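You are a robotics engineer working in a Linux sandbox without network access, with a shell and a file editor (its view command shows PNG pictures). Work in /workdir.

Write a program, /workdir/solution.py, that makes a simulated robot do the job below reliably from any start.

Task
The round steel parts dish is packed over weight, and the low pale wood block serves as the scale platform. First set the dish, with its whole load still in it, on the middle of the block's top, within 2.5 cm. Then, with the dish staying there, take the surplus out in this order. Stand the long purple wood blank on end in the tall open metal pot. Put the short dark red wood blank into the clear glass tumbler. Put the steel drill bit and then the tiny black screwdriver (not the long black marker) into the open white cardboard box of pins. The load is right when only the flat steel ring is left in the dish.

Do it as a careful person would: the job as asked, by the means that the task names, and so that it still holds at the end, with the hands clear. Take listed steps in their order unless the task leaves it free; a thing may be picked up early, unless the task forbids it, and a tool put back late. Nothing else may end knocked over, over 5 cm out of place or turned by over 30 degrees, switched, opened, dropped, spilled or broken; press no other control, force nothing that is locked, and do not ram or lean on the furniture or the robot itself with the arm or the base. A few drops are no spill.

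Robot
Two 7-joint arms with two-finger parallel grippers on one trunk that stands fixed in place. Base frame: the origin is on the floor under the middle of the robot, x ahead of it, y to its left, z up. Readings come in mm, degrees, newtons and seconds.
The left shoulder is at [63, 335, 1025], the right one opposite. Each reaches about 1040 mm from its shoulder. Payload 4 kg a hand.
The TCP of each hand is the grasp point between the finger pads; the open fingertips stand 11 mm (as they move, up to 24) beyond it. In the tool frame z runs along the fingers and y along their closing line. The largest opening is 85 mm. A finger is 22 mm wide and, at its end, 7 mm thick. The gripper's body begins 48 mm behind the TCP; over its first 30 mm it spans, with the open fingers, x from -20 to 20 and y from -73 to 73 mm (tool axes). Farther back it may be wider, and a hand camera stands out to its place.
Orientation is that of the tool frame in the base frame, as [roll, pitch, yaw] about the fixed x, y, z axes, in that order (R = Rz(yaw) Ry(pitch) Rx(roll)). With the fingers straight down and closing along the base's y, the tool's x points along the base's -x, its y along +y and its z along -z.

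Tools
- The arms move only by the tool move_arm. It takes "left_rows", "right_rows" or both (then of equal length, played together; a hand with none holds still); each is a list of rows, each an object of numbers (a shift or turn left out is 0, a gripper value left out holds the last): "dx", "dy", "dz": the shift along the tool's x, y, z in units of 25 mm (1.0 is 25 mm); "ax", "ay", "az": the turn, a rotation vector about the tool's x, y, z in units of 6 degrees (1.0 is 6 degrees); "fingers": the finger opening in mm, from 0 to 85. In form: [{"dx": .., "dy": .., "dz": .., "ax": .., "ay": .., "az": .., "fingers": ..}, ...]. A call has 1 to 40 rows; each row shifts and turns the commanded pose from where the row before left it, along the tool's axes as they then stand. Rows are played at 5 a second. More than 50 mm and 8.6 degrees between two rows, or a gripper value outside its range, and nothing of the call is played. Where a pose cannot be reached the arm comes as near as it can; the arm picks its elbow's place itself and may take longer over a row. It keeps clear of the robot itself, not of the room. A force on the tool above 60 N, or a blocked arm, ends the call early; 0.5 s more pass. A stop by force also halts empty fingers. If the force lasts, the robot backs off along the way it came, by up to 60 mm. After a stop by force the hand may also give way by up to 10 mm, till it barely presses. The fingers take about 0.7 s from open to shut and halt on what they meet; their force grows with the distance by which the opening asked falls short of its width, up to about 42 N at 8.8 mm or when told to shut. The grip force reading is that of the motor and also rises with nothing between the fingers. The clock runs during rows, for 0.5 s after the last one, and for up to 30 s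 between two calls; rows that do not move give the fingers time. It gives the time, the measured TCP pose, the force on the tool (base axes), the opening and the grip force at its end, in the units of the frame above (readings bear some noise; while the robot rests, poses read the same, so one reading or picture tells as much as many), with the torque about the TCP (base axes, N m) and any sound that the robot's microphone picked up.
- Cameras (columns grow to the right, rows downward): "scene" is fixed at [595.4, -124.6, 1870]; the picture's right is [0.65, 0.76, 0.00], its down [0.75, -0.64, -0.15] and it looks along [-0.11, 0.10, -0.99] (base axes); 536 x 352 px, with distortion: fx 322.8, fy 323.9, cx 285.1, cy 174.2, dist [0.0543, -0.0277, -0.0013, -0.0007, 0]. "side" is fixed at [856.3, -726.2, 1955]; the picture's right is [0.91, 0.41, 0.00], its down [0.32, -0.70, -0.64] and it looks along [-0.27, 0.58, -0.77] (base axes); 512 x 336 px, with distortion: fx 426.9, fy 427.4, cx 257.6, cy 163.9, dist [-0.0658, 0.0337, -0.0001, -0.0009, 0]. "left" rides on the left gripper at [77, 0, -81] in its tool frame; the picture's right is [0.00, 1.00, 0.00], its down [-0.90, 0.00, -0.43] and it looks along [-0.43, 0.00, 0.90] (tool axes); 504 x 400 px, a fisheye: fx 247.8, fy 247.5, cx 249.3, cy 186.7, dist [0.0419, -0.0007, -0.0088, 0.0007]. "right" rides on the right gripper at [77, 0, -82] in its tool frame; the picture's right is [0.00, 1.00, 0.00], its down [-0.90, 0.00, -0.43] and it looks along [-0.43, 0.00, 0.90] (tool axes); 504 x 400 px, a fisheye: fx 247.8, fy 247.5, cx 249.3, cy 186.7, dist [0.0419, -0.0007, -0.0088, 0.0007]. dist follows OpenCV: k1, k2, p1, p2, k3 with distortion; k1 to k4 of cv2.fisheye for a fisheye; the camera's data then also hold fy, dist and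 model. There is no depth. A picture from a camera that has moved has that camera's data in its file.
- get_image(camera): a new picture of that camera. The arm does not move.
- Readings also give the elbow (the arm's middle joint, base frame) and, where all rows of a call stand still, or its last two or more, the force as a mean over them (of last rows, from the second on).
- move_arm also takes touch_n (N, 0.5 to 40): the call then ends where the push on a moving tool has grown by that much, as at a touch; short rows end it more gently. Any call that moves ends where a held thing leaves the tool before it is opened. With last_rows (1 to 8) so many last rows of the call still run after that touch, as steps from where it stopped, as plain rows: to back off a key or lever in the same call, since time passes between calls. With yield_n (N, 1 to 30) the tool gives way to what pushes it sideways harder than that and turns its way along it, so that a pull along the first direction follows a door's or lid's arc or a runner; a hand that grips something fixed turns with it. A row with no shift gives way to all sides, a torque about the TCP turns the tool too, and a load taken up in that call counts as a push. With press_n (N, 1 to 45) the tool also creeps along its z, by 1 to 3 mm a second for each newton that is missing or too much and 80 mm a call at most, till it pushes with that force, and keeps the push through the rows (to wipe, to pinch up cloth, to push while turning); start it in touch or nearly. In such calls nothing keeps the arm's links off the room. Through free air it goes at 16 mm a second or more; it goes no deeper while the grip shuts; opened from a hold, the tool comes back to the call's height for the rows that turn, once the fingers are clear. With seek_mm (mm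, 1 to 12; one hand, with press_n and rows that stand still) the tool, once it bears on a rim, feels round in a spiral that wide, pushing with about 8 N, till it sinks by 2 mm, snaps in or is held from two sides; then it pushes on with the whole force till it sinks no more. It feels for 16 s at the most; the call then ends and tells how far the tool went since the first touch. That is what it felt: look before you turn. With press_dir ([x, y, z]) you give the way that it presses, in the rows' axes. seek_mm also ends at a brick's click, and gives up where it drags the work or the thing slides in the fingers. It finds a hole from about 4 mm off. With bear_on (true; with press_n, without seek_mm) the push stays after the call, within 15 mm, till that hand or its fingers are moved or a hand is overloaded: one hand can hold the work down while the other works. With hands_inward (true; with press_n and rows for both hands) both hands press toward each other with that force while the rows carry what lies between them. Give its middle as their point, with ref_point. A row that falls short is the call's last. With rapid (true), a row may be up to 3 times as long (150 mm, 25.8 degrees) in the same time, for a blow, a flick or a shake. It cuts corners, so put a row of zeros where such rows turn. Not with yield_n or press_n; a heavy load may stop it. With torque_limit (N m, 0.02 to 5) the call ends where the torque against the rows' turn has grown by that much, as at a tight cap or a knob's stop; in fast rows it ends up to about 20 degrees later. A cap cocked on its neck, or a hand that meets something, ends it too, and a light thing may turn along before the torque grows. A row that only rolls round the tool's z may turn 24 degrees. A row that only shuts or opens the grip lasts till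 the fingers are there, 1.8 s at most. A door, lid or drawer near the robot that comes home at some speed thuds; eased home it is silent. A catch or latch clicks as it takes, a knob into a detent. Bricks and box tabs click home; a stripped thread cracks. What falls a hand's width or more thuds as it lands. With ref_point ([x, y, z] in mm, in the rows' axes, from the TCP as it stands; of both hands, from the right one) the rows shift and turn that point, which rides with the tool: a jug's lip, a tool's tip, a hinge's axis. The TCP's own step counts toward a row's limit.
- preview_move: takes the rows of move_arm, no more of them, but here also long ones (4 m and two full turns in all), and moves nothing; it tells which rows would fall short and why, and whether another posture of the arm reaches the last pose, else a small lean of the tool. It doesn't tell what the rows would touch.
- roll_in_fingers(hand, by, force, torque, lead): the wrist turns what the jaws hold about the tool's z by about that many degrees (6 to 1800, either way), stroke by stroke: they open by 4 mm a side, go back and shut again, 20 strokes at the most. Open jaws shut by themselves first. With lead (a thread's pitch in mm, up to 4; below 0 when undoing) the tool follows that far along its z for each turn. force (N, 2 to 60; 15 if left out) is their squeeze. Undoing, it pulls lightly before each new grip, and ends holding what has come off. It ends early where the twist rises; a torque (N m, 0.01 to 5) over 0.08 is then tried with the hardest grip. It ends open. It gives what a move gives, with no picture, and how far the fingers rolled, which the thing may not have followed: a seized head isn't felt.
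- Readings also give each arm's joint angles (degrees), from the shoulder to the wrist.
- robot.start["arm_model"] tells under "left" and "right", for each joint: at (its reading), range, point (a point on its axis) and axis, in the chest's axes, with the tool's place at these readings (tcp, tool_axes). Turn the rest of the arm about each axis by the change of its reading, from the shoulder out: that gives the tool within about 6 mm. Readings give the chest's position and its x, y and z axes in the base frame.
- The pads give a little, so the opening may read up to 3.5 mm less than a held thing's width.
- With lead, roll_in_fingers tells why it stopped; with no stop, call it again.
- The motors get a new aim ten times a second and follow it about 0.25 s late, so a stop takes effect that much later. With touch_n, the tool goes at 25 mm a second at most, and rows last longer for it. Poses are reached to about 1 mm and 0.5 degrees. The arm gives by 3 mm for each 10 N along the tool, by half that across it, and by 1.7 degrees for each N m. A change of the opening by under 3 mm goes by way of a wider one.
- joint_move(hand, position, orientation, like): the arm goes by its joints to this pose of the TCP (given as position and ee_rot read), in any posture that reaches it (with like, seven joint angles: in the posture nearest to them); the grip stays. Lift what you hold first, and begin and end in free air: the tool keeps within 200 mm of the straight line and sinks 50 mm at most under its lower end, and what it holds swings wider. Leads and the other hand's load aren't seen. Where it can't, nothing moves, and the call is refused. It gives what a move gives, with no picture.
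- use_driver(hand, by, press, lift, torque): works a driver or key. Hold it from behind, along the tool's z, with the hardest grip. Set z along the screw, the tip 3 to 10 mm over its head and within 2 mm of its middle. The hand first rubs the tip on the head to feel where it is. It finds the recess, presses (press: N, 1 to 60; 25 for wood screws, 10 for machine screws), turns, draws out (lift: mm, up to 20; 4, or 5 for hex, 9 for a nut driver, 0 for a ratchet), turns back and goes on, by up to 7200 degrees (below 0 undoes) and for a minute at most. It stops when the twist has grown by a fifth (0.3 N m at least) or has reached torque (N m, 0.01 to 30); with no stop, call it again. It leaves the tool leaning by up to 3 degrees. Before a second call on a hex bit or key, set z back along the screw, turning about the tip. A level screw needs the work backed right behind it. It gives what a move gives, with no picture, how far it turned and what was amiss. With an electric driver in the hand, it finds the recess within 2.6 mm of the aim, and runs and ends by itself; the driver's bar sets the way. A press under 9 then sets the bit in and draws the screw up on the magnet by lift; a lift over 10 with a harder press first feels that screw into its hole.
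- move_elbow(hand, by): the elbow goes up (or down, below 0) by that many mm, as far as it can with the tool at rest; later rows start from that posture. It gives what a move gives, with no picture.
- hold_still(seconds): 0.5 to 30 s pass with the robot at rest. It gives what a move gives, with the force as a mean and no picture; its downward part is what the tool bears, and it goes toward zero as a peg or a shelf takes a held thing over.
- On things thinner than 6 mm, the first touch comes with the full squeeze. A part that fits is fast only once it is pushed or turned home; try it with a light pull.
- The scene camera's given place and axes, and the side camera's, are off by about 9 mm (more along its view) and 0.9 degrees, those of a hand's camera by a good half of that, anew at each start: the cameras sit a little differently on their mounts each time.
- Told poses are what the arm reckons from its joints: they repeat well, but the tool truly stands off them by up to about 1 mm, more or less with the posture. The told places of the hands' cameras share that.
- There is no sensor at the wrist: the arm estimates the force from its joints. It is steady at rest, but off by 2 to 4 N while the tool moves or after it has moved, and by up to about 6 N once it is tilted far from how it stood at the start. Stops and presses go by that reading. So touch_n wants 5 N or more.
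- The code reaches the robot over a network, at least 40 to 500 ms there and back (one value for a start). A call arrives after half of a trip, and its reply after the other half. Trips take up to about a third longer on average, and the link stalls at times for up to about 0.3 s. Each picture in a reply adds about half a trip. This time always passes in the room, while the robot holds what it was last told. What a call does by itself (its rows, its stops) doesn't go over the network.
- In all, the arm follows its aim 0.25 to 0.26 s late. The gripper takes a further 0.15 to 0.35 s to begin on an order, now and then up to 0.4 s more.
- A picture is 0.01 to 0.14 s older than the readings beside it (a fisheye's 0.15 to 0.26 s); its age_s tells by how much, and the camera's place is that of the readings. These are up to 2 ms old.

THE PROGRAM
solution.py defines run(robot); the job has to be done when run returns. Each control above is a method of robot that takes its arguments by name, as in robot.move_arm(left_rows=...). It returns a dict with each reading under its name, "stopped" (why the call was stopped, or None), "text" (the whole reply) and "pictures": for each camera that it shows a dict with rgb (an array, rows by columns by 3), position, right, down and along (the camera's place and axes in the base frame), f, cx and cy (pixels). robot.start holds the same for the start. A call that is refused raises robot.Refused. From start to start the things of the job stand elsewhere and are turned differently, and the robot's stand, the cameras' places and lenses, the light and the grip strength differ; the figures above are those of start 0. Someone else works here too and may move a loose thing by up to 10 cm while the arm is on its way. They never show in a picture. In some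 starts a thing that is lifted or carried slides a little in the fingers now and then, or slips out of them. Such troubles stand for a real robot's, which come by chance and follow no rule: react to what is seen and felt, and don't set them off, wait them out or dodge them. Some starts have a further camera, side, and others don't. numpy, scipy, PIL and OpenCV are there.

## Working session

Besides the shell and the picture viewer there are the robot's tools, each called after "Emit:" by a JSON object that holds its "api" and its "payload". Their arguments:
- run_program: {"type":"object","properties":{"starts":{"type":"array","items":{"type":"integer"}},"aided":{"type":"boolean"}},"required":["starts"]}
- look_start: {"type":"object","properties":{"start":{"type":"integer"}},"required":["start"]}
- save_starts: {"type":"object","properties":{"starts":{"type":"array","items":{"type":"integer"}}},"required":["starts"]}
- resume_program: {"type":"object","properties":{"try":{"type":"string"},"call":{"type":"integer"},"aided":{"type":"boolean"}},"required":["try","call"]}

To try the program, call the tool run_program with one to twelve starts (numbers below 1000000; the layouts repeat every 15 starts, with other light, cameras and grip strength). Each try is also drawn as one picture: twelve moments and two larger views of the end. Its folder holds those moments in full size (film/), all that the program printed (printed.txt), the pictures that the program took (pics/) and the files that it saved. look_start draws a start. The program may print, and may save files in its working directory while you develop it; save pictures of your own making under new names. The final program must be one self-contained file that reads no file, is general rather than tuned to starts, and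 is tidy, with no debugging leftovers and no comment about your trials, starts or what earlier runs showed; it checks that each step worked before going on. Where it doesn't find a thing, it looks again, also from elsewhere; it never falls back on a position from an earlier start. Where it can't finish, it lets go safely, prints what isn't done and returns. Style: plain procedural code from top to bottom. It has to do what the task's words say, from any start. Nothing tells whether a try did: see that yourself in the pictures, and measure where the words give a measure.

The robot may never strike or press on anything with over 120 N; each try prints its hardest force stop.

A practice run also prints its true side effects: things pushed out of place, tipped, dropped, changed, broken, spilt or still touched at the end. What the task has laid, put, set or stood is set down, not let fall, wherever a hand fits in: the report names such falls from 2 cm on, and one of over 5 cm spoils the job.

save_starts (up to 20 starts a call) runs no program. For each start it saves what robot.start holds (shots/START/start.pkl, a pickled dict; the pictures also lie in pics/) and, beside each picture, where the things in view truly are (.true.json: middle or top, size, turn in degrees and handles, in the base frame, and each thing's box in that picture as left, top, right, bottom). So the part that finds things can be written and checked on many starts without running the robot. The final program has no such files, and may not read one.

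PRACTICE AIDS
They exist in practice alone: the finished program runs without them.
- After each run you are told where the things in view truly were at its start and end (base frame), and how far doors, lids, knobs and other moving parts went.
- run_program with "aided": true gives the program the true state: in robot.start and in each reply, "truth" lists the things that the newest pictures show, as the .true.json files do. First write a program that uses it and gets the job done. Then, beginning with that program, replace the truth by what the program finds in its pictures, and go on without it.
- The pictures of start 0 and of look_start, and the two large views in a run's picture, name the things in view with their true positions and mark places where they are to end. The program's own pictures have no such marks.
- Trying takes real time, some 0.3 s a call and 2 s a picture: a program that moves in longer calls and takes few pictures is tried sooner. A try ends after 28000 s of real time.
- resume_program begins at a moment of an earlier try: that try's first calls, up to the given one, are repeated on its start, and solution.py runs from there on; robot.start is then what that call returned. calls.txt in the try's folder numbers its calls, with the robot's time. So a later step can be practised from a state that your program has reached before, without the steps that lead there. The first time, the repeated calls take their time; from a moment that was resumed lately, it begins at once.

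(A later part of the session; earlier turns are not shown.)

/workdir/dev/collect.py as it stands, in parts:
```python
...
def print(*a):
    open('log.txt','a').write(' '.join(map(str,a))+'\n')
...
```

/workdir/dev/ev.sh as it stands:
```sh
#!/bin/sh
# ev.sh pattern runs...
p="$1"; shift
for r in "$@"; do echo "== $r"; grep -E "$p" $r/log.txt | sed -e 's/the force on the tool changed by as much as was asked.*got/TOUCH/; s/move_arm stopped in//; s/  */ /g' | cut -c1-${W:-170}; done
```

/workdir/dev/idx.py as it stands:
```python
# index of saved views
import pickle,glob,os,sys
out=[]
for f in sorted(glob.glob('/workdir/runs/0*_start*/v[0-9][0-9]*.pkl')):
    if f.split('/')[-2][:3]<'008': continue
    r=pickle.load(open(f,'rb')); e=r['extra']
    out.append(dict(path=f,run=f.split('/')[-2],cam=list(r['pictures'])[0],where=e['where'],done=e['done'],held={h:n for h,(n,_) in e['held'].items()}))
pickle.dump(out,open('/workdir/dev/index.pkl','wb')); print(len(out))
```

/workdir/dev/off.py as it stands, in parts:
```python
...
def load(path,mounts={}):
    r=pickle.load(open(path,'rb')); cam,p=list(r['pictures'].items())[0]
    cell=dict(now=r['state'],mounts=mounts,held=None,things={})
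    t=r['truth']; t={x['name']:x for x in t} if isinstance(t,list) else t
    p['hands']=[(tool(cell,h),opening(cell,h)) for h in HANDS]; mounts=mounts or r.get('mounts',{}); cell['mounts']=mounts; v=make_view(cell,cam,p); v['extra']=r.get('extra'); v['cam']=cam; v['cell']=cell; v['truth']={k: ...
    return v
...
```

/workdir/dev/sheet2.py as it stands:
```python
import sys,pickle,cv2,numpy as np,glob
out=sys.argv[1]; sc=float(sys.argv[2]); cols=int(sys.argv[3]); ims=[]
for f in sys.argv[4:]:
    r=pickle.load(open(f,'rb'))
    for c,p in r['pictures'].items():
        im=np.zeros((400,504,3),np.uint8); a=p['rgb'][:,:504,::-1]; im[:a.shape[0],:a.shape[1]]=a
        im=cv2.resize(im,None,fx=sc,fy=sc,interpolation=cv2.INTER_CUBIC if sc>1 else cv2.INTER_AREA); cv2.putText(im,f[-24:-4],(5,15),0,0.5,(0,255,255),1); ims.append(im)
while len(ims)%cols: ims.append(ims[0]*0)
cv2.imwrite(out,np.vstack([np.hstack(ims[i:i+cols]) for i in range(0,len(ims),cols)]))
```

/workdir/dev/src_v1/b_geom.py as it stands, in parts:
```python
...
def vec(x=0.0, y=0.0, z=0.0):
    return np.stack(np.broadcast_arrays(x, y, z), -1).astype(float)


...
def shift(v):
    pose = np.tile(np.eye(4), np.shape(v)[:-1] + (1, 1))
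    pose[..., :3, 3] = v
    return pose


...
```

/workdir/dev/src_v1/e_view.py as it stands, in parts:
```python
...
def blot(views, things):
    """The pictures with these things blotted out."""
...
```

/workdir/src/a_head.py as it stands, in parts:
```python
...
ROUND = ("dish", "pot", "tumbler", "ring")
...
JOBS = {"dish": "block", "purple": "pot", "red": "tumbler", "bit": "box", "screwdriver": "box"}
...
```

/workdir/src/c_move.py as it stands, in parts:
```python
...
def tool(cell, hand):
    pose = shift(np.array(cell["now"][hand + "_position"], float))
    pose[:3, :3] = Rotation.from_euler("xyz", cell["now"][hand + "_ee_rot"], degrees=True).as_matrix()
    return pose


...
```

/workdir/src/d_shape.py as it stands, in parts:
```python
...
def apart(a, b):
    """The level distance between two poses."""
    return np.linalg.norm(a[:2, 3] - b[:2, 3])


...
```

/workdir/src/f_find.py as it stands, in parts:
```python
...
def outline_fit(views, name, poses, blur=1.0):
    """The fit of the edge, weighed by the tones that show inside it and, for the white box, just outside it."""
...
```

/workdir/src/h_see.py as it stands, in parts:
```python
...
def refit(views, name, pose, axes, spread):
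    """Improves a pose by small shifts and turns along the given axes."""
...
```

Emit:
{"api": "run_program", "payload": {"starts": [44,45,46,47,48,49]}}

```text
start 44: the program ran to its end; ended at 318 s after 206 calls; force stops 0; side effects: none; picture: runs/010_start44/film.png
truly, at the start (base frame, mm): steel parts dish middle [612.0, 170.0, 921.0], turned -90.0 degrees; low wood block middle [662.0, -244.0, 922.0], turned -100.0 degrees; purple wood blank middle [612.0, 169.0, 936.0], turned -90.0 degrees; tin pot middle [745.0, -4.0, 950.0], turned 106.0 degrees; red hardwood blank middle [642.0, 177.0, 924.0], turned -91.0 degrees; tumbler middle [480.0, -264.0, 946.0], turned -90.0 degrees; 20 mm Forstner bit middle [606.0, 148.0, 922.0], turned -109.0 degrees; box of panel pins middle [608.0, 7.0, 926.0], turned 133.0 degrees; mini screwdriver middle [612.0, 207.0, 918.0], turned -87.0 degrees; opener plate middle [612.0, 170.0, 915.0], turned -91.0 degrees; wax tin lid middle [582.0, 400.0, 931.0], turned -90.0 degrees; wax tin middle [582.0, 400.0, 916.0], turned -90.0 degrees
truly, at the end (base frame, mm): steel parts dish middle [662.0, -242.0, 966.0], turned -72.0 degrees; low wood block middle [662.0, -243.0, 922.0], turned -100.0 degrees; purple wood blank middle [746.0, -3.0, 967.0], turned -124.0 degrees; tin pot middle [745.0, -4.0, 950.0], turned 106.0 degrees; red hardwood blank middle [479.0, -264.0, 922.0], turned 179.0 degrees; tumbler middle [480.0, -264.0, 946.0], turned -90.0 degrees; 20 mm Forstner bit middle [613.0, 2.0, 911.0], turned -125.0 degrees; box of panel pins middle [608.0, 7.0, 926.0], turned 133.0 degrees; mini screwdriver middle [612.0, 9.0, 919.0], turned -164.0 degrees; black marker middle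 [546.0, -482.0, 906.0], turned -167.0 degrees; wax tin lid middle [582.0, 400.0, 931.0], turned -90.0 degrees; black marker cap middle [532.0, -424.0, 907.0], turned -167.0 degrees; wax tin middle [582.0, 400.0, 916.0], turned -90.0 degrees; cotton rag middle [595.0, 608.0, 901.0], its own corners [[482.0, 697.0, 901.0], [504.0, 501.0, 901.0], [701.0, 522.0, 901.0], [679.0, 718.0, 901.0]], 100% lying open; opener plate middle [662.0, -235.0, 960.0], turned -68.0 degrees
truly, parts that move: right finish cupboard door turns from 0 (shut) to 108 (open) degrees: 0 at the start, 0 to 0 on the way, 0 at the end; top tool unit drawer slides from 0 (shut) to 475 (open) mm: 0 at the start, 0 to 0 on the way, 0 at the end
Done: only the ring is left in the dish on the block.

start 45: the program ran to its end; ended at 293 s after 191 calls; force stops 0; side effects: none; picture: runs/010_start45/film.png
truly, at the start (base frame, mm): steel parts dish middle [662.0, 170.0, 921.0], turned -90.0 degrees; low wood block middle [526.0, -184.0, 922.0], turned 122.0 degrees; purple wood blank middle [662.0, 169.0, 936.0], turned -90.0 degrees; tin pot middle [666.0, -72.0, 950.0], turned 108.0 degrees; red hardwood blank middle [692.0, 177.0, 924.0], turned -91.0 degrees; tumbler middle [538.0, -325.0, 946.0], turned 100.0 degrees; 20 mm Forstner bit middle [656.0, 148.0, 922.0], turned -109.0 degrees; box of panel pins middle [508.0, 47.0, 926.0], turned -102.0 degrees; mini screwdriver middle [662.0, 207.0, 918.0], turned -87.0 degrees
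truly, at the end (base frame, mm): steel parts dish middle [528.0, -184.0, 966.0], turned -93.0 degrees; low wood block middle [526.0, -184.0, 922.0], turned 122.0 degrees; purple wood blank middle [663.0, -72.0, 967.0], turned 177.0 degrees; tin pot middle [666.0, -72.0, 950.0], turned 108.0 degrees; red hardwood blank middle [559.0, -179.0, 969.0], turned -94.0 degrees; tumbler middle [538.0, -325.0, 946.0], turned 100.0 degrees; 20 mm Forstner bit middle [521.0, -206.0, 967.0], turned -112.0 degrees; box of panel pins middle [508.0, 47.0, 926.0], turned -102.0 degrees; mini screwdriver middle [530.0, -148.0, 964.0], turned -91.0 degrees; black marker middle [596.0, -483.0, 906.0], turned -167.0 degrees; black marker cap middle [582.0, -424.0, 907.0], turned -167.0 degrees; wax tin lid middle [632.0, 400.0, 931.0], turned -90.0 degrees; wax tin middle [632.0, 400.0, 916.0], turned -90.0 degrees; cotton rag middle [645.0, 608.0, 901.0], its own corners [[532.0, 697.0, 901.0], [554.0, 501.0, 901.0], [751.0, 522.0, 901.0], [730.0, 718.0, 901.0]], 100% lying open; opener plate middle [528.0, -184.0, 960.0], turned -94.0 degrees
truly, parts that move: top tool unit drawer slides from 0 (shut) to 475 (open) mm: 0 at the start, 0 to 0 on the way, 0 at the end
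Not done: purple to pot; red to tumbler; bit to box; screwdriver to box

start 46: the program ran to its end; ended at 289 s after 190 calls; force stops 0; side effects: none; picture: runs/010_start46/film.png
truly, at the start (base frame, mm): steel parts dish middle [612.0, 170.0, 921.0], turned -90.0 degrees; low wood block middle [646.0, -51.0, 922.0], turned 99.0 degrees; purple wood blank middle [612.0, 169.0, 936.0], turned -90.0 degrees; tin pot middle [829.0, 223.0, 950.0], turned 80.0 degrees; red hardwood blank middle [642.0, 177.0, 924.0], turned -91.0 degrees; tumbler middle [583.0, -301.0, 946.0], turned -175.0 degrees; 20 mm Forstner bit middle [606.0, 148.0, 922.0], turned -109.0 degrees; box of panel pins middle [463.0, 202.0, 926.0], turned -77.0 degrees; mini screwdriver middle [612.0, 207.0, 918.0], turned -87.0 degrees
truly, at the end (base frame, mm): steel parts dish middle [646.0, -51.0, 966.0], turned -86.0 degrees; low wood block middle [646.0, -51.0, 922.0], turned 99.0 degrees; purple wood blank middle [830.0, 224.0, 967.0], turned 24.0 degrees; tin pot middle [829.0, 223.0, 950.0], turned 80.0 degrees; red hardwood blank middle [582.0, -301.0, 922.0], turned 5.0 degrees; tumbler middle [583.0, -301.0, 946.0], turned -175.0 degrees; 20 mm Forstner bit middle [455.0, 204.0, 911.0], turned -156.0 degrees; box of panel pins middle [463.0, 202.0, 926.0], turned -77.0 degrees; mini screwdriver middle [480.0, 209.0, 908.0], turned 12.0 degrees; black marker middle [546.0, -482.0, 906.0], turned -167.0 degrees; black marker cap middle [532.0, -424.0, 907.0], turned -167.0 degrees; wax tin lid middle [582.0, 400.0, 931.0], turned -90.0 degrees; wax tin middle [582.0, 400.0, 916.0], turned -90.0 degrees; cotton rag middle [595.0, 608.0, 901.0],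 its own corners [[482.0, 697.0, 901.0], [504.0, 501.0, 901.0], [701.0, 522.0, 901.0], [679.0, 718.0, 901.0]], 100% lying open
truly, parts that move: top tool unit drawer slides from 0 (shut) to 475 (open) mm: 0 at the start, 0 to 0 on the way, 0 at the end
Done: only the ring is left in the dish on the block.

start 47: the program ran to its end; ended at 368 s after 253 calls; force stops 0; side effects: none; picture: runs/010_start47/film.png
truly, at the start (base frame, mm): steel parts dish middle [612.0, 120.0, 921.0], turned -90.0 degrees; low wood block middle [674.0, -199.0, 922.0], turned 174.0 degrees; purple wood blank middle [612.0, 119.0, 936.0], turned -90.0 degrees; tin pot middle [873.0, -188.0, 950.0], turned 22.0 degrees; red hardwood blank middle [642.0, 127.0, 924.0], turned -91.0 degrees; tumbler middle [517.0, -235.0, 946.0], turned -103.0 degrees; 20 mm Forstner bit middle [606.0, 98.0, 922.0], turned -109.0 degrees; box of panel pins middle [472.0, -101.0, 926.0], turned 4.0 degrees; mini screwdriver middle [612.0, 157.0, 918.0], turned -87.0 degrees; opener plate middle [612.0, 120.0, 915.0], turned -91.0 degrees; wax tin lid middle [582.0, 350.0, 931.0], turned -90.0 degrees; wax tin middle [582.0, 350.0, 916.0], turned -90.0 degrees
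truly, at the end (base frame, mm): steel parts dish middle [675.0, -200.0, 966.0], turned -92.0 degrees; low wood block middle [674.0, -199.0, 922.0], turned 175.0 degrees; purple wood blank middle [876.0, -189.0, 967.0], turned -22.0 degrees; tin pot middle [873.0, -188.0, 950.0], turned 22.0 degrees; red hardwood blank middle [520.0, -236.0, 937.0], turned 0.0 degrees; tumbler middle [517.0, -235.0, 946.0], turned -103.0 degrees; 20 mm Forstner bit middle [472.0, -94.0, 911.0], turned -87.0 degrees; box of panel pins middle [472.0, -101.0, 926.0], turned 4.0 degrees; mini screwdriver middle [474.0, -129.0, 908.0], turned -85.0 degrees; black marker cap middle [532.0, -474.0, 907.0], turned -167.0 degrees; black marker middle [546.0, -532.0, 906.0], turned -167.0 degrees; wax tin lid middle [582.0, 350.0, 931.0], turned -90.0 degrees; cotton rag middle [595.0, 558.0, 901.0], its own corners [[482.0, 647.0, 901.0], [504.0, 451.0, 901.0], [701.0, 472.0, 901.0], [680.0, 668.0, 901.0]], 100% lying open; wax tin middle [582.0, 350.0, 916.0], turned -90.0 degrees
Done: only the ring is left in the dish on the block.

start 48: the program ran to its end; ended at 332 s after 184 calls; force stops 0; side effects: none; picture: runs/010_start48/film.png
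truly, at the start (base frame, mm): steel parts dish middle [662.0, 120.0, 921.0], turned -90.0 degrees; low wood block middle [672.0, -270.0, 922.0], turned 139.0 degrees; purple wood blank middle [662.0, 119.0, 936.0], turned -90.0 degrees; tin pot middle [938.0, -80.0, 950.0], turned 67.0 degrees; red hardwood blank middle [692.0, 127.0, 924.0], turned -91.0 degrees; tumbler middle [521.0, -194.0, 946.0], turned 8.0 degrees; 20 mm Forstner bit middle [656.0, 98.0, 922.0], turned -109.0 degrees; box of panel pins middle [732.0, -90.0, 926.0], turned -51.0 degrees; mini screwdriver middle [662.0, 157.0, 918.0], turned -87.0 degrees; cotton rag middle [645.0, 558.0, 901.0], its own corners [[532.0, 647.0, 901.0], [554.0, 451.0, 901.0], [751.0, 472.0, 901.0], [730.0, 668.0, 901.0]], 100% lying open
truly, at the end (base frame, mm): steel parts dish middle [673.0, -270.0, 966.0], turned -87.0 degrees; low wood block middle [672.0, -270.0, 922.0], turned 139.0 degrees; purple wood blank middle [940.0, -78.0, 967.0], turned 39.0 degrees; tin pot middle [938.0, -80.0, 950.0], turned 67.0 degrees; red hardwood blank middle [521.0, -195.0, 922.0], turned 30.0 degrees; tumbler middle [521.0, -194.0, 946.0], turned 8.0 degrees; 20 mm Forstner bit middle [719.0, -97.0, 911.0], turned 9.0 degrees; box of panel pins middle [732.0, -90.0, 926.0], turned -51.0 degrees; mini screwdriver middle [742.0, -90.0, 908.0], turned 39.0 degrees; black marker cap middle [582.0, -474.0, 907.0], turned -167.0 degrees; black marker middle [596.0, -533.0, 906.0], turned -167.0 degrees; wax tin lid middle [632.0, 350.0, 931.0], turned -90.0 degrees; cotton rag middle [645.0, 558.0, 901.0], its own corners [[532.0, 647.0, 901.0], [554.0, 451.0, 901.0], [751.0, 472.0, 901.0], [730.0, 668.0, 901.0]],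 100% lying open; wax tin middle [632.0, 350.0, 916.0], turned -90.0 degrees; opener plate middle [673.0, -271.0, 960.0], turned -88.0 degrees
truly, parts that move: right finish cupboard door turns from 0 (shut) to 108 (open) degrees: 0 at the start, 0 to 0 on the way, 0 at the end; top tool unit drawer slides from 0 (shut) to 475 (open) mm: 0 at the start, 0 to 0 on the way, 0 at the end
Done: only the ring is left in the dish on the block.

start 49: the program ran to its end; ended at 292 s after 190 calls; force stops 0; side effects: none; picture: runs/010_start49/film.png
truly, at the start (base frame, mm): steel parts dish middle [662.0, 170.0, 921.0], turned -90.0 degrees; low wood block middle [616.0, -8.0, 922.0], turned 158.0 degrees; purple wood blank middle [662.0, 169.0, 936.0], turned -90.0 degrees; tin pot middle [943.0, 31.0, 950.0], turned -147.0 degrees; red hardwood blank middle [692.0, 177.0, 924.0], turned -91.0 degrees; tumbler middle [543.0, -249.0, 946.0], turned -124.0 degrees; 20 mm Forstner bit middle [656.0, 148.0, 922.0], turned -109.0 degrees; box of panel pins middle [509.0, 202.0, 926.0], turned 77.0 degrees; mini screwdriver middle [662.0, 207.0, 918.0], turned -87.0 degrees; opener plate middle [662.0, 170.0, 915.0], turned -91.0 degrees
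truly, at the end (base frame, mm): steel parts dish middle [618.0, -7.0, 966.0], turned -86.0 degrees; low wood block middle [616.0, -8.0, 922.0], turned 158.0 degrees; purple wood blank middle [945.0, 31.0, 967.0], turned 11.0 degrees; tin pot middle [943.0, 31.0, 950.0], turned -147.0 degrees; red hardwood blank middle [544.0, -250.0, 922.0], turned 0.0 degrees; tumbler middle [543.0, -249.0, 946.0], turned -124.0 degrees; 20 mm Forstner bit middle [507.0, 203.0, 911.0], turned 1.0 degrees; box of panel pins middle [509.0, 202.0, 926.0], turned 77.0 degrees; mini screwdriver middle [509.0, 206.0, 921.0], turned 167.0 degrees; black marker middle [596.0, -483.0, 906.0], turned -167.0 degrees; black marker cap middle [582.0, -424.0, 907.0], turned -167.0 degrees; wax tin lid middle [632.0, 400.0, 931.0], turned -90.0 degrees; wax tin middle [632.0, 400.0, 916.0], turned -90.0 degrees; cotton rag middle [645.0, 608.0, 901.0], its own corners [[532.0, 697.0, 901.0], [554.0, 501.0, 901.0], [751.0, 522.0, 901.0], [730.0, 718.0, 901.0]], 100% lying open
truly, parts that move: top tool unit drawer slides from 0 (shut) to 475 (open) mm: 0 at the start, 0 to 0 on the way, 0 at the end
Done: only the ring is left in the dish on the block.
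```

```bash
cd /workdir; W=150 dev/ev.sh '!!|NONE|STOP|FAILED|SOUND|colour_patch|False|swing|last_look|Trace' runs/010*; W=150 dev/ev.sh . runs/010_start45 | awk '/do_step dish/{f=1} f' | head -22
```

```text
== runs/010_start44
 63.1 c37 STOP row 8 (right hand): the held thing left the tool; the commanded pose is now the measured one [array([ 0.5, -1.3, -0.7])]
 63.1 c37 travel FAILED right [ 627.9 -208.9 1067.9] [ 60.9 39.5 47.6 64.7 -37. 68.6 -62.5] want (array([ 5.9, 25.5, 0. , 72.8, -13.6, 66.5, -47.1]), 
 67.6 c41 has_arrived dish False true None tilt None goal None
 167.3 c103 colour_patch purple 222
 217.5 c134 colour_patch red 316
 295.8 c190 STOP row 14 (right hand): TOUCH [array([-0.8, -0.4, 0.6])]
 312.3 c204 last_look []
== runs/010_start45
 78.3 c44 STOP row 6 (right hand): TOUCH [array([-2. , 0.8, -1.7])]
 142.1 c81 colour_patch purple 0
 142.1 c81 has_arrived purple False true None tilt None goal None
 189.5 c117 find purple NOT FOUND !!
 240.3 c153 find purple NOT FOUND !!
 288.7 c189 find purple NOT FOUND !!
 288.7 c189 do_step purple False =========
== runs/010_start46
 131.6 c85 colour_patch purple 384
 179.3 c116 colour_patch red 300
 265.1 c174 STOP row 13 (left hand): TOUCH [array([-0.3, 0.4, -0.7])]
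 281.2 c188 last_look []
== runs/010_start47
 129.8 c81 colour_patch purple 216
 179.3 c112 colour_patch red 299
 242.7 c162 STOP row 16 (right hand): the held thing left the tool; the commanded pose is now the measured one [array([ 2.2, 1.4, -0.5])]
 242.7 c162 travel FAILED right [ 653.8 -209.7 1036. ] [ 21.7 39.6 19.8 51.6 -9. 85.3 -39.8] want (array([ 14.3, 38.9, 0. , 52.7, 4.5, 83.8, -48.2]), 
 245.8 c163 STOP row 12 (right hand): TOUCH [array([0.9, 0.6, 0.8])]
 248.9 c165 put_back !!
 346.1 c237 STOP row 14 (right hand): TOUCH [array([ 0.7, 0.7, -1.5])]
 362.0 c251 last_look []
== runs/010_start48
 154.2 c81 colour_patch purple 264
 210.6 c112 colour_patch red 239
 324.4 c182 last_look []
== runs/010_start49
 76.3 c44 STOP row 6 (right hand): TOUCH [array([-0.4, -0.8, -2.7])]
 137.9 c85 colour_patch purple 268
 185.0 c116 colour_patch red 183
 285.1 c188 last_look []
 86.9 c50 do_step dish True =========
 95.2 c58 find_outline v12 dish at [ 529. -184. 966.] yaw 0 pitch 0 fit 0.38
 95.2 c58 find_blank v12 purple at [ 530. -185. 983.] yaw 88 pitch -3 fit 0.87
 95.2 c58 find_blank v12 red at [ 560. -178. 972.] yaw 83 pitch -4 fit 0.63
 95.2 c58 find_outline v12 bit at [ 522. -205. 966.] yaw -35 pitch 0 fit 0.28
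 95.2 c58 find_outline v12 screwdriver at [ 523. -201. 964.] yaw -37 pitch 0 fit 0.14
 95.2 c58 find_outline v12 bit at [ 522. -205. 966.] yaw -35 pitch 0 fit 0.28
 95.2 c58 find_outline v12 screwdriver at [ 531. -148. 964.] yaw -1 pitch 0 fit 0.25
 106.3 c62 refit v13 dish at [ 527. -184. 966.] yaw 0 pitch 0 fit 0.55 by [-2.2 -0.3 0. ] [0. 0. 0.]
 106.3 c62 refit v13 purple at [ 529. -185. 983.] yaw 87 pitch -3 fit 0.77 by [-1.1 -0.1 0. ] [ 0. 0. -0.4]
 110.2 c64 lower left 0.5 force [-0.2 0.8 0.5] w 38.4
 112.0 c65 set_fingers 0 -> 20.8
 114.1 c66 pick purple right cost 1.6 w38 tilt 27>60 yaw None
 120.7 c70 refit v14 purple at [ 555. -83. 1122.] yaw 65 pitch -90 fit 0.62 by [ 0.6 -2.4 -0.6] [-0. 0. -0.]
 120.7 c70 find_outline v14 pot at [663. -72. 950.] yaw 0 pitch 0 fit 0.26
 125.5 c74 refit v15 purple at [ 664. -72. 1090.] yaw 137 pitch -88 fit 0.66 by [ 0.1 -0.1 0.3] [ 0. -2.1 0. ]
 125.5 c74 find_outline v15 pot at [ 549. -197. 950.] yaw 0 pitch 0 fit 0.13
 132.1 c75 lower left 2.0 force [-1.8 -1.4 4.4] w 20.8
 133.6 c76 set_fingers 34 -> 33.9
 135.3 c77 put held None w 33.9
 142.1 c81 find_outline v16 pot at [ 782. -189. 950.] yaw 0 pitch 0 fit 0.25
 142.1 c81 colour_patch purple 0
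```

```bash
cd /workdir && W=170 dev/ev.sh . runs/010_start44 | sed -n '13,42p'; W=170 dev/ev.sh . runs/010_start47 | awk '/do_step red/{f=1} f' | sed -n '6,32p'; python3 dev/sheet2.py /tmp/a.png 1.0 3 runs/010_start45/v1[456].pkl runs/010_start44/v0[789].pkl
```

```text
 36.7 c27 find_outline v6 bit at [606. 149. 922.] yaw -32 pitch 0 fit 0.22
 36.7 c27 find_outline v6 screwdriver at [612. 207. 918.] yaw 3 pitch 0 fit 0.24
 54.0 c31 refit v7 dish at [612. 171. 921.] yaw 0 pitch 0 fit 0.47 by [0.4 0.9 0. ] [0. 0. 0.]
 57.5 c33 lower left 0.7 force [ 0.3 -0.4 -0.1] w 22.0
 58.9 c34 set_fingers 0 -> 4.3
 60.9 c35 pick dish right cost 21.1 w22 tilt 20>20 yaw 0.0
 63.1 c37 STOP row 8 (right hand): the held thing left the tool; the commanded pose is now the measured one [array([ 0.5, -1.3, -0.7])]
 63.1 c37 travel FAILED right [ 627.9 -208.9 1067.9] [ 60.9 39.5 47.6 64.7 -37. 68.6 -62.5] want (array([ 5.9, 25.5, 0. , 72.8, -13.6, 66.5, -47.1]), array(0.))
 63.1 c37 put held dish w 0.0
 67.6 c41 find_outline v8 dish at [584. 166. 966.] yaw 0 pitch 0 fit 0.13
 67.6 c41 find_outline v8 dish at [593. 153. 921.] yaw 0 pitch 0 fit 0.36
 67.6 c41 has_arrived dish False true None tilt None goal None
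 75.8 c49 find_outline v10 dish at [593. 153. 921.] yaw 0 pitch 0 fit 0.36
 75.8 c49 find_blank v10 purple at [588. 152. 943.] yaw 90 pitch 6 fit 0.63
 75.8 c49 find_blank v10 red at [632. 150. 925.] yaw 96 pitch 0 fit 0.74
 75.8 c49 find_outline v10 bit at [598. 142. 922.] yaw -52 pitch 0 fit 0.16
 75.8 c49 find_outline v10 screwdriver at [600. 186. 918.] yaw -7 pitch 0 fit 0.25
 75.8 c49 find_outline v10 screwdriver at [600. 186. 918.] yaw -7 pitch 0 fit 0.25
 75.8 c49 find_outline v10 bit at [598. 142. 922.] yaw -52 pitch 0 fit 0.15
 88.3 c53 refit v11 dish at [593. 153. 921.] yaw 0 pitch 0 fit 0.41 by [-0. 0.8 0. ] [0. 0. 0.]
 91.7 c55 lower left 0.4 force [-0.3 -0.1 -0.3] w 22.0
 93.3 c56 set_fingers 0 -> 3.1
 95.5 c57 pick dish right cost 27.0 w22 tilt 20>20 yaw 25.0
 101.9 c61 refit v12 dish at [ 620. -123. 1049.] yaw 25 pitch 0 fit 0.33 by [-4.3 0.7 0.2] [-1.1 -0.1 -0.3]
 101.9 c61 find_outline v12 block at [ 661. -244. 922.] yaw 80 pitch 0 fit 0.38
 106.7 c65 refit v13 dish at [ 661. -243. 991.] yaw 25 pitch -0 fit 0.33 by [-0.3 -0. -0. ] [ 0.1 -0. 0. ]
 106.7 c65 find_outline v13 block at [ 783. -258. 922.] yaw -0 pitch 0 fit 0.02
 108.8 c66 lower left 3.1 force [-2. -1.9 0.7] w 3.1
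 111.1 c67 set_fingers 24 -> 23.9
 112.7 c68 put held None w 23.9
 187.5 c120 find_outline v24 screwdriver at [ 679. -162. 964.] yaw 2 pitch 0 fit 0.25
 195.3 c124 refit v25 dish at [ 676. -199. 966.] yaw 0 pitch 0 fit 0.50 by [-0.9 -0.4 0. ] [0. 0. 0.]
 195.3 c124 refit v25 bit at [ 669. -222. 966.] yaw -33 pitch 0 fit 0.17 by [-0.8 -1.7 -0. ] [0. 0. 1.2]
 199.0 c126 lower left 0.4 force [-0.4 2. -0.9] w 24.5
 200.7 c127 set_fingers 0 -> 9.4
 202.9 c128 pick bit right cost 2.6 w24 tilt 15>3 yaw None
 207.9 c132 refit v26 bit at [ 450. -182. 1044.] yaw 4 pitch -13 fit 0.27 by [-0.3 0.4 0.2] [-0. 1.2 0. ]
 207.9 c132 find_outline v26 box at [472. -97. 926.] yaw 4 pitch 0 fit 0.14
 212.6 c136 refit v27 bit at [ 450. -21. 1044.] yaw 4 pitch -12 fit 0.29 by [-0.6 -0.1 -0.4] [ 0. -1.7 -0. ]
 212.6 c136 find_outline v27 box at [473. -98. 926.] yaw 5 pitch 0 fit 0.27
 216.8 c140 refit v28 bit at [480. -99. 992.] yaw 4 pitch -9 fit 0.23 by [7.2 0.2 1.5] [ 0. -2.9 -0. ]
 216.8 c140 find_outline v28 box at [439. -27. 926.] yaw 94 pitch 0 fit 0.09
 221.3 c144 refit v29 bit at [ 529. -183. 1045.] yaw 4 pitch -11 fit 0.31 by [-5.7 -0.3 -0.5] [-0. 1.5 0. ]
 221.3 c144 find_outline v29 box at [473. -98. 926.] yaw 4 pitch 0 fit 0.22
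 225.7 c148 refit v30 bit at [480. -98. 990.] yaw 4 pitch -9 fit 0.22 by [ 6.7 0.6 -0.6] [ 0. -2.4 -0. ]
 225.7 c148 find_outline v30 box at [443. -27. 926.] yaw 94 pitch 0 fit 0.08
 229.5 c152 refit v31 bit at [ 446. -102. 997.] yaw 4 pitch -7 fit 0.20 by [-6.9 -0.4 0.9] [ 0. -2.7 -0. ]
 229.5 c152 find_outline v31 box at [473. -98. 926.] yaw 5 pitch 0 fit 0.18
 233.9 c156 refit v32 bit at [445. 18. 995.] yaw 4 pitch -9 fit 0.27 by [-1. 0. -2.1] [-0. 2.1 0. ]
 233.9 c156 find_outline v32 box at [473. -99. 926.] yaw 5 pitch 0 fit 0.23
 238.3 c160 refit v33 bit at [482. -99. 989.] yaw 5 pitch -8 fit 0.22 by [ 9.1 0.8 -0.9] [ 0. -3.8 -0. ]
 238.3 c160 find_outline v33 box at [446. -28. 926.] yaw 99 pitch 0 fit 0.05
 238.3 c160 put held bit w 8.8
 242.7 c162 STOP row 16 (right hand): the held thing left the tool; the commanded pose is now the measured one [array([ 2.2, 1.4, -0.5])]
 242.7 c162 travel FAILED right [ 653.8 -209.7 1036. ] [ 21.7 39.6 19.8 51.6 -9. 85.3 -39.8] want (array([ 14.3, 38.9, 0. , 52.7, 4.5, 83.8, -48.2]), array(0.))
 245.8 c163 STOP row 12 (right hand): TOUCH [array([0.9, 0.6, 0.8])]
 245.8 c163 lower left 62.4 force [0.9 0.6 0.8] w 0.0
```

View /tmp/a.png

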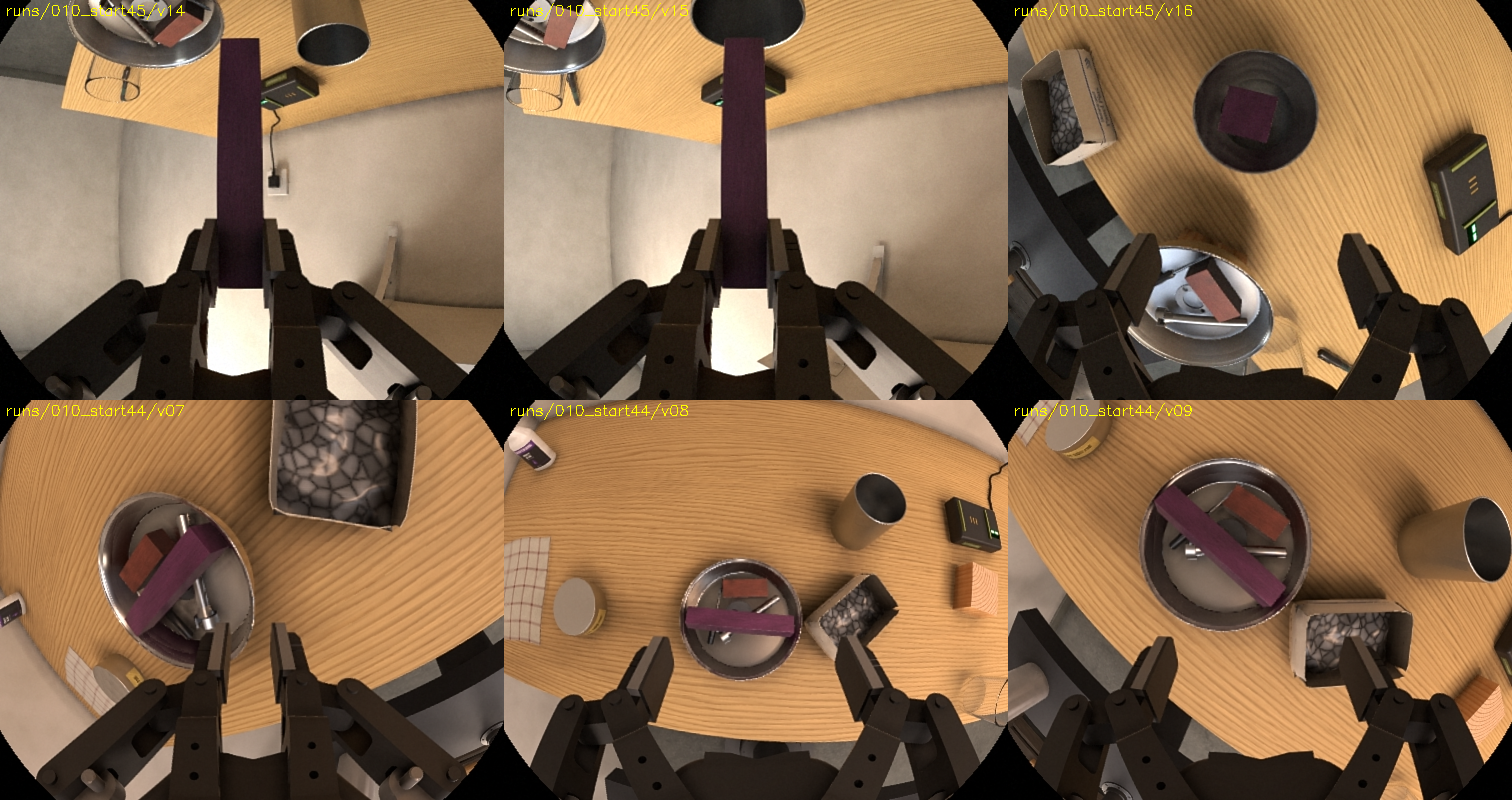

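```bash
cd /workdir && W=170 dev/ev.sh . runs/010_start47 | awk '/do_step red/{f=1} f' | sed -n '33,60p'; python3 dev/sheet2.py /tmp/a.png 0.9 4 runs/010_start47/v2[56789].pkl runs/010_start47/v3[0-6].pkl
```

```text
 247.3 c164 set_fingers 17 -> 16.8
 248.9 c165 put_back !!
 254.4 c169 find_outline v34 box at [473. -98. 926.] yaw 4 pitch 0 fit 0.25
 262.8 c177 find_outline v36 dish at [ 676. -200. 966.] yaw 0 pitch 0 fit 0.46
 262.8 c177 find_outline v36 bit at [ 658. -195. 966.] yaw -44 pitch 0 fit 0.19
 262.8 c177 find_outline v36 screwdriver at [ 679. -163. 964.] yaw -5 pitch 0 fit 0.24
 262.8 c177 find_outline v36 screwdriver at [ 679. -163. 964.] yaw -5 pitch 0 fit 0.24
 262.8 c177 find_outline v36 bit at [ 657. -195. 966.] yaw -44 pitch 0 fit 0.19
 269.9 c181 refit v37 dish at [ 676. -199. 966.] yaw 0 pitch 0 fit 0.50 by [-0.4 0.2 0. ] [0. 0. 0.]
 269.9 c181 refit v37 bit at [ 657. -196. 966.] yaw -43 pitch 0 fit 0.17 by [-0.9 -0.6 0. ] [0. 0. 1.1]
 273.3 c183 lower left 0.6 force [1.4 1.8 0.1] w 24.5
 275.0 c184 set_fingers 0 -> 9.4
 277.0 c185 pick bit right cost 2.6 w24 tilt 15>3 yaw None
 282.2 c189 refit v38 bit at [ 447. -182. 1042.] yaw 4 pitch -11 fit 0.27 by [ 5.1 0.1 -2.6] [ 0. -1.3 0. ]
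 282.2 c189 find_outline v38 box at [472. -98. 926.] yaw 4 pitch 0 fit 0.14
 286.8 c193 refit v39 bit at [ 446. -23. 1043.] yaw 4 pitch -11 fit 0.34 by [-0.1 -0.1 0.1] [-0. 0. -0.]
 286.8 c193 find_outline v39 box at [473. -98. 926.] yaw 4 pitch 0 fit 0.26
 291.0 c197 refit v40 bit at [481. -98. 992.] yaw 4 pitch -8 fit 0.21 by [8.3 0.8 1.2] [ 0. -4.2 0. ]
 291.0 c197 find_outline v40 box at [443. -25. 926.] yaw 91 pitch 0 fit 0.10
 295.5 c201 refit v41 bit at [ 525. -183. 1045.] yaw 4 pitch -11 fit 0.34 by [-7.5 -0.8 -0.4] [-0. 3.8 -0. ]
 295.5 c201 find_outline v41 box at [472. -98. 926.] yaw 3 pitch 0 fit 0.21
 299.9 c205 refit v42 bit at [473. -99. 991.] yaw 3 pitch -12 fit 0.31 by [0.5 0.1 0.4] [-0. 0.4 -0. ]
 299.9 c205 find_outline v42 box at [443. -28. 926.] yaw 98 pitch 0 fit 0.07
 304.0 c206 lower left 1.2 force [0. 2.2 1.9] w 9.1
 305.5 c207 set_fingers 17 -> 17.1
 307.1 c208 put held None w 17.5
 311.6 c212 find_outline v43 box at [472. -97. 926.] yaw 4 pitch 0 fit 0.25
 311.6 c212 has_arrived bit True true None tilt None goal None
```

View /tmp/a.png

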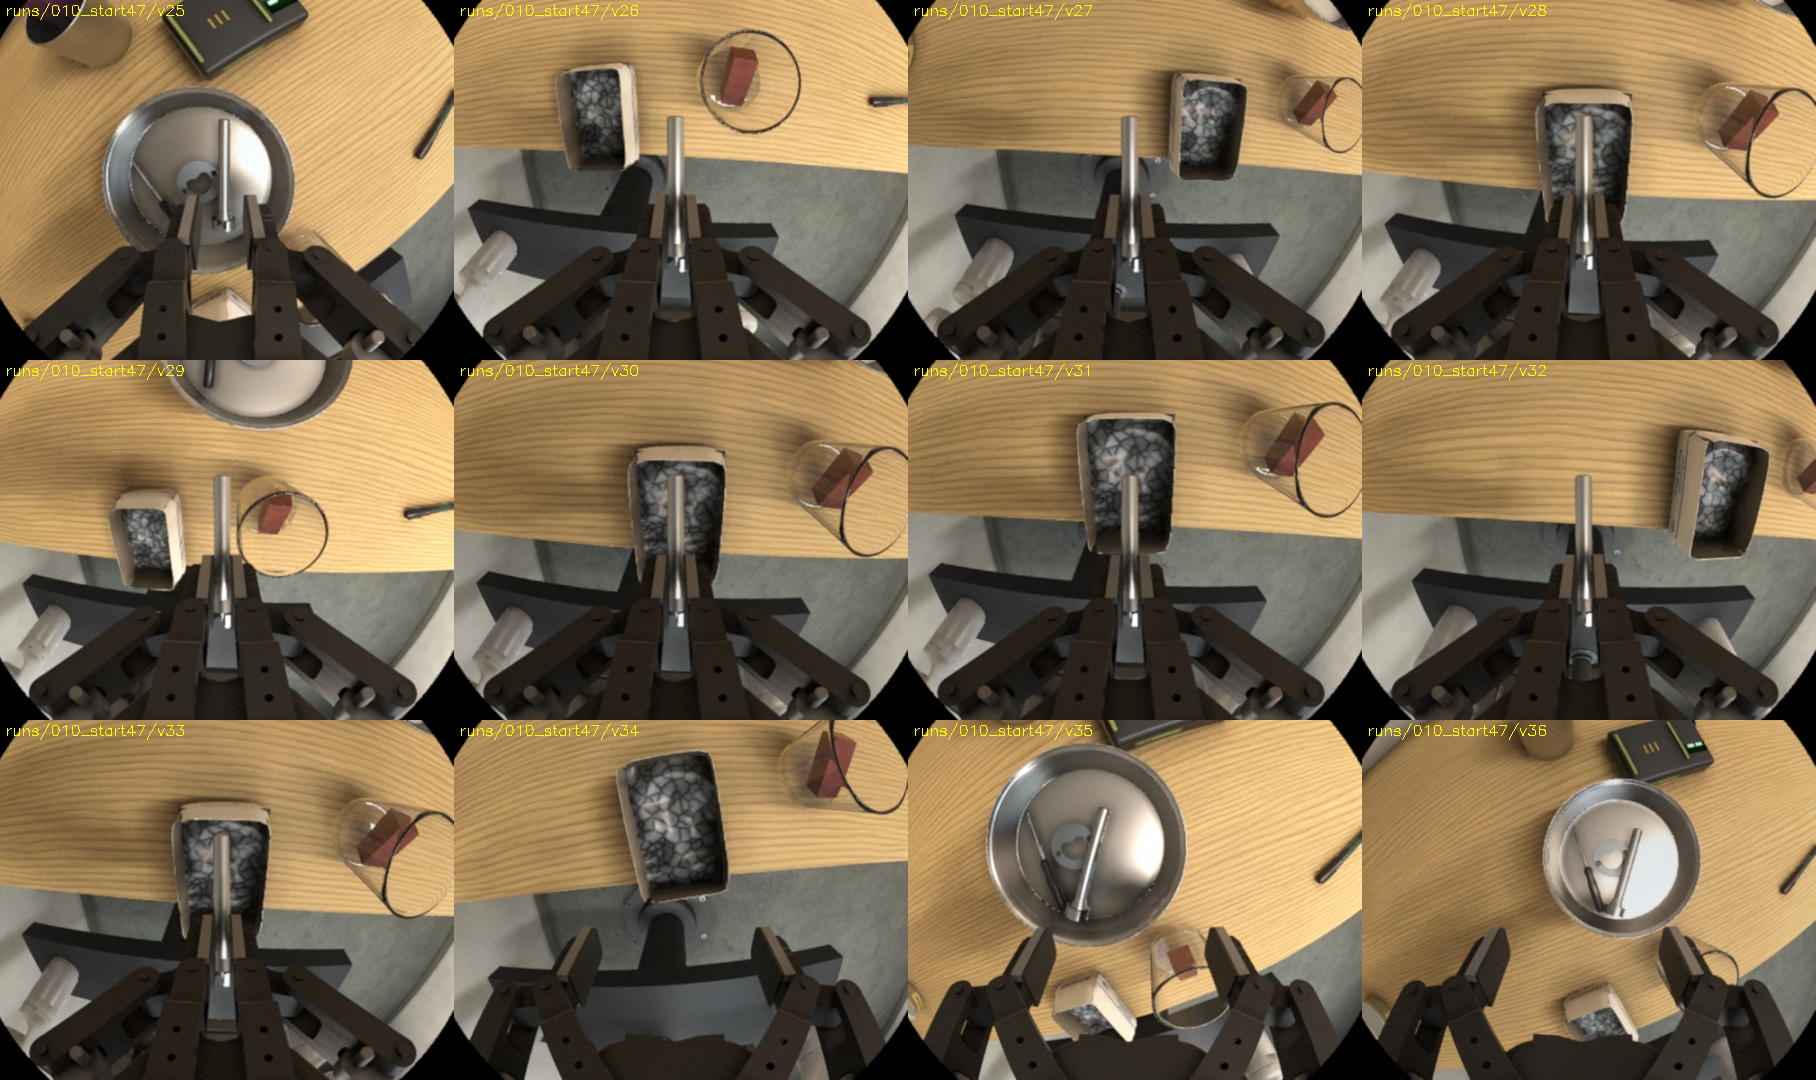

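```bash
cd /workdir && python3 dev/idx.py && cat > dev/q10.py <<'EOF'
exec(open('/workdir/dev/off.py').read())
ix=pickle.load(open('/workdir/dev/index.pkl','rb'))
rng=np.random.default_rng(1)
if sys.argv[1]=='w':
    out={}
    for e in ix:
        for h,n in e['held'].items():
            st=pickle.load(open(e['path'],'rb'))['state']
            out.setdefault((n,e['run'][-2:]),[]).append(f"{st[h+'_gripper_width']}")
            out[(n,e['run'][-2:])][0]=out[(n,e['run'][-2:])][0].split('N')[-1] if False else out[(n,e['run'][-2:])][0]
            F=st[h+'_grasp_force']; out.setdefault(('F',e['run'][-2:]),[]).append(F)
    for n in JOBS: print(n,' | '.join(r+': '+' '.join(v) for (m,r),v in out.items() if m==n))
    print('F',[(r,round(np.mean(v))) for (m,r),v in out.items() if m=='F'])
else:
  for goal in sys.argv[1].split(','):
    R={}
    for e in ix:
        w=e['where']
        if not w: continue
        step=w[0].split(':')[-1]
        if JOBS.get(step)!=goal or step=='dish' and not e['held']: continue
        kind='above' if w[-1].startswith('put') else 'side' if e['held'] else 'after' if w[-1].endswith(goal) else None
        if not kind: continue
        v=load(e['path']); X=v['extra']; P=X['things'][goal].copy()
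        if goal in v['truth']: P[:2,3]=v['truth'][goal]['centre'][:2]
        if e['run']=='010_start45' and X['things'][goal][0,3]>700: continue
        vs=[v]
        for h,(n,hold) in X['held'].items(): vs=blot(vs,{n:tool(v['cell'],h)@hold})
        sp=(3,3,0,0,0,2*(goal not in ROUND))
        Q=shift(vec(*rng.normal(0,2.5,2)))@P
        A,fit=refit(vs,goal,Q,Q,sp); r=R.setdefault(kind,dict(t=[],f=[],e=[],o=[])); r['t'].append(fit); r['e'].append(apart(A,P)); r['o'].append(outline_fit(vs,goal,A[None])[0])
        for k in range(2):
            a=rng.uniform(0,6.28); Q=shift(vec(np.cos(a),np.sin(a))*rng.uniform(20,100))@P
            r['f'].append(refit(vs,goal,Q,Q,sp)[1])
    for k,r in R.items(): print(goal,k,len(r['t']),'true',np.sort(r['t'])[:6],'med %.2f'%np.median(r['t']),'false',np.sort(r['f'])[::-1][:4],'err',np.sort(r['e'])[::-1][:4].round(),'outl',np.sort(r['o'])[:4],flush=True)
EOF
python3 dev/q10.py w; (python3 dev/q10.py block,box > /tmp/o0 2>&1 & python3 dev/q10.py pot,tumbler > /tmp/o1 2>&1; wait); cat /tmp/o0 /tmp/o1
```

```text
642
dish t0: 4.8 4.8 | 31: 4.5 4.5 | 32: 4.4 4.4 | 33: 2.8 2.8 | 34: 2.7 2.7 | 35: 2.8 2.8 | 36: 3.2 3.2 | 37: 2.8 2.8 | 38: 3.2 3.2 | 39: 4.0 4.0 | 40: 4.3 4.3 | 41: 4.3 4.3 | 43: 3.6 3.6 | 44: 3.1 3.1 | 45: 4.0 4.0 | 46: 3.1 3.1 | 47: 4.5 4.5 | 48: 2.7 2.7 | 49: 3.4 2.7
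purple t0: 20.9 20.9 | 31: 20.6 20.6 | 34: 20.9 | 35: 20.9 20.9 | 36: 20.9 20.9 | 37: 20.9 20.9 | 38: 20.7 20.7 20.7 | 39: 21.3 21.3 | 40: 20.8 20.8 | 41: 20.7 20.7 | 43: 20.8 20.8 | 44: 20.8 20.8 | 45: 20.8 20.8 | 46: 20.8 20.8 | 47: 21.3 21.3 | 48: 20.7 20.7 | 49: 20.9 20.9
red t0: 22.4 22.4 | 31: 22.4 22.4 | 35: 22.4 22.4 | 36: 22.3 22.3 | 37: 22.4 22.4 | 39: 22.4 22.4 | 40: 22.4 22.4 | 44: 22.3 22.3 | 46: 22.4 22.4 | 47: 22.4 22.4 | 48: 22.4 22.4 | 49: 22.4 22.4
bit t0: 9.7 9.7 | 31: 9.4 9.4 | 35: 9.2 9.7 | 36: 9.7 9.7 | 37: 8.8 8.8 | 40: 9.2 9.2 | 44: 9.3 9.3 | 46: 9.1 9.1 | 47: 9.4 9.4 9.1 9.1 8.8 8.8 8.8 8.8 9.1 9.1 9.1 9.1 9.1 | 48: 9.2 9.2 | 49: 9.5 9.5
screwdriver t0: 9.2 9.2 | 31: 9.1 9.1 | 35: 9.2 9.2 | 36: 8.6 8.6 | 40: 8.9 8.9 | 44: 9.3 9.3 | 46: 9.1 9.1 | 47: 9.1 9.1 | 48: 9.2 9.2 | 49: 9.1 9.1
F [('t0', 41), ('31', 42), ('32', 22), ('33', 34), ('34', 33), ('35', 34), ('36', 24), ('37', 25), ('38', 39), ('39', 40), ('40', 35), ('41', 40), ('43', 19), ('44', 21), ('45', 39), ('46', 44), ('47', 43), ('48', 26), ('49', 27)]
block side 19 true [0.38 0.39 0.4  0.4  0.42 0.43] med 0.44 false [0.23 0.22 0.21 0.2 ] err [3. 2. 2. 2.] outl [0.27 0.27 0.29 0.29]
block above 19 true [-0.   -0.    0.03  0.03  0.04  0.04] med 0.08 false [0.14 0.1  0.1  0.1 ] err [15.  9.  8.  5.] outl [0. 0. 0. 0.]
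box side 28 true [0.44 0.48 0.48 0.48 0.49 0.49] med 0.54 false [0.37 0.27 0.26 0.26] err [6. 5. 3. 3.] outl [0.09 0.14 0.14 0.17]
box above 25 true [0.22 0.27 0.27 0.27 0.27 0.27] med 0.29 false [0.2  0.19 0.19 0.19] err [4. 4. 3. 3.] outl [0.08 0.09 0.1  0.1 ]
box after 22 true [0.46 0.49 0.5  0.5  0.52 0.52] med 0.54 false [0.21 0.2  0.19 0.18] err [3. 3. 3. 2.] outl [0.14 0.15 0.18 0.19]
pot side 18 true [0.57 0.59 0.6  0.6  0.61 0.61] med 0.64 false [0.18 0.13 0.13 0.12] err [5. 4. 3. 3.] outl [0.24 0.26 0.3  0.32]
pot above 16 true [0.11 0.12 0.12 0.17 0.17 0.18] med 0.26 false [0.1  0.1  0.1  0.09] err [10.  5.  4.  3.] outl [0.03 0.08 0.09 0.09]
pot after 19 true [0.55 0.57 0.58 0.65 0.65 0.66] med 0.67 false [0.2  0.18 0.18 0.17] err [6. 3. 2. 2.] outl [0.15 0.17 0.19 0.2 ]
tumbler side 12 true [0.49 0.53 0.54 0.56 0.57 0.57] med 0.57 false [0.42 0.17 0.16 0.15] err [3. 3. 3. 2.] outl [0.25 0.37 0.4  0.41]
tumbler above 12 true [0.26 0.31 0.33 0.36 0.37 0.41] med 0.41 false [0.14 0.14 0.13 0.13] err [2. 2. 1. 1.] outl [0.15 0.15 0.2  0.21]
tumbler after 12 true [0.55 0.56 0.58 0.58 0.59 0.59] med 0.60 false [0.16 0.16 0.15 0.14] err [2. 1. 1. 1.] outl [0.24 0.27 0.29 0.29]
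```

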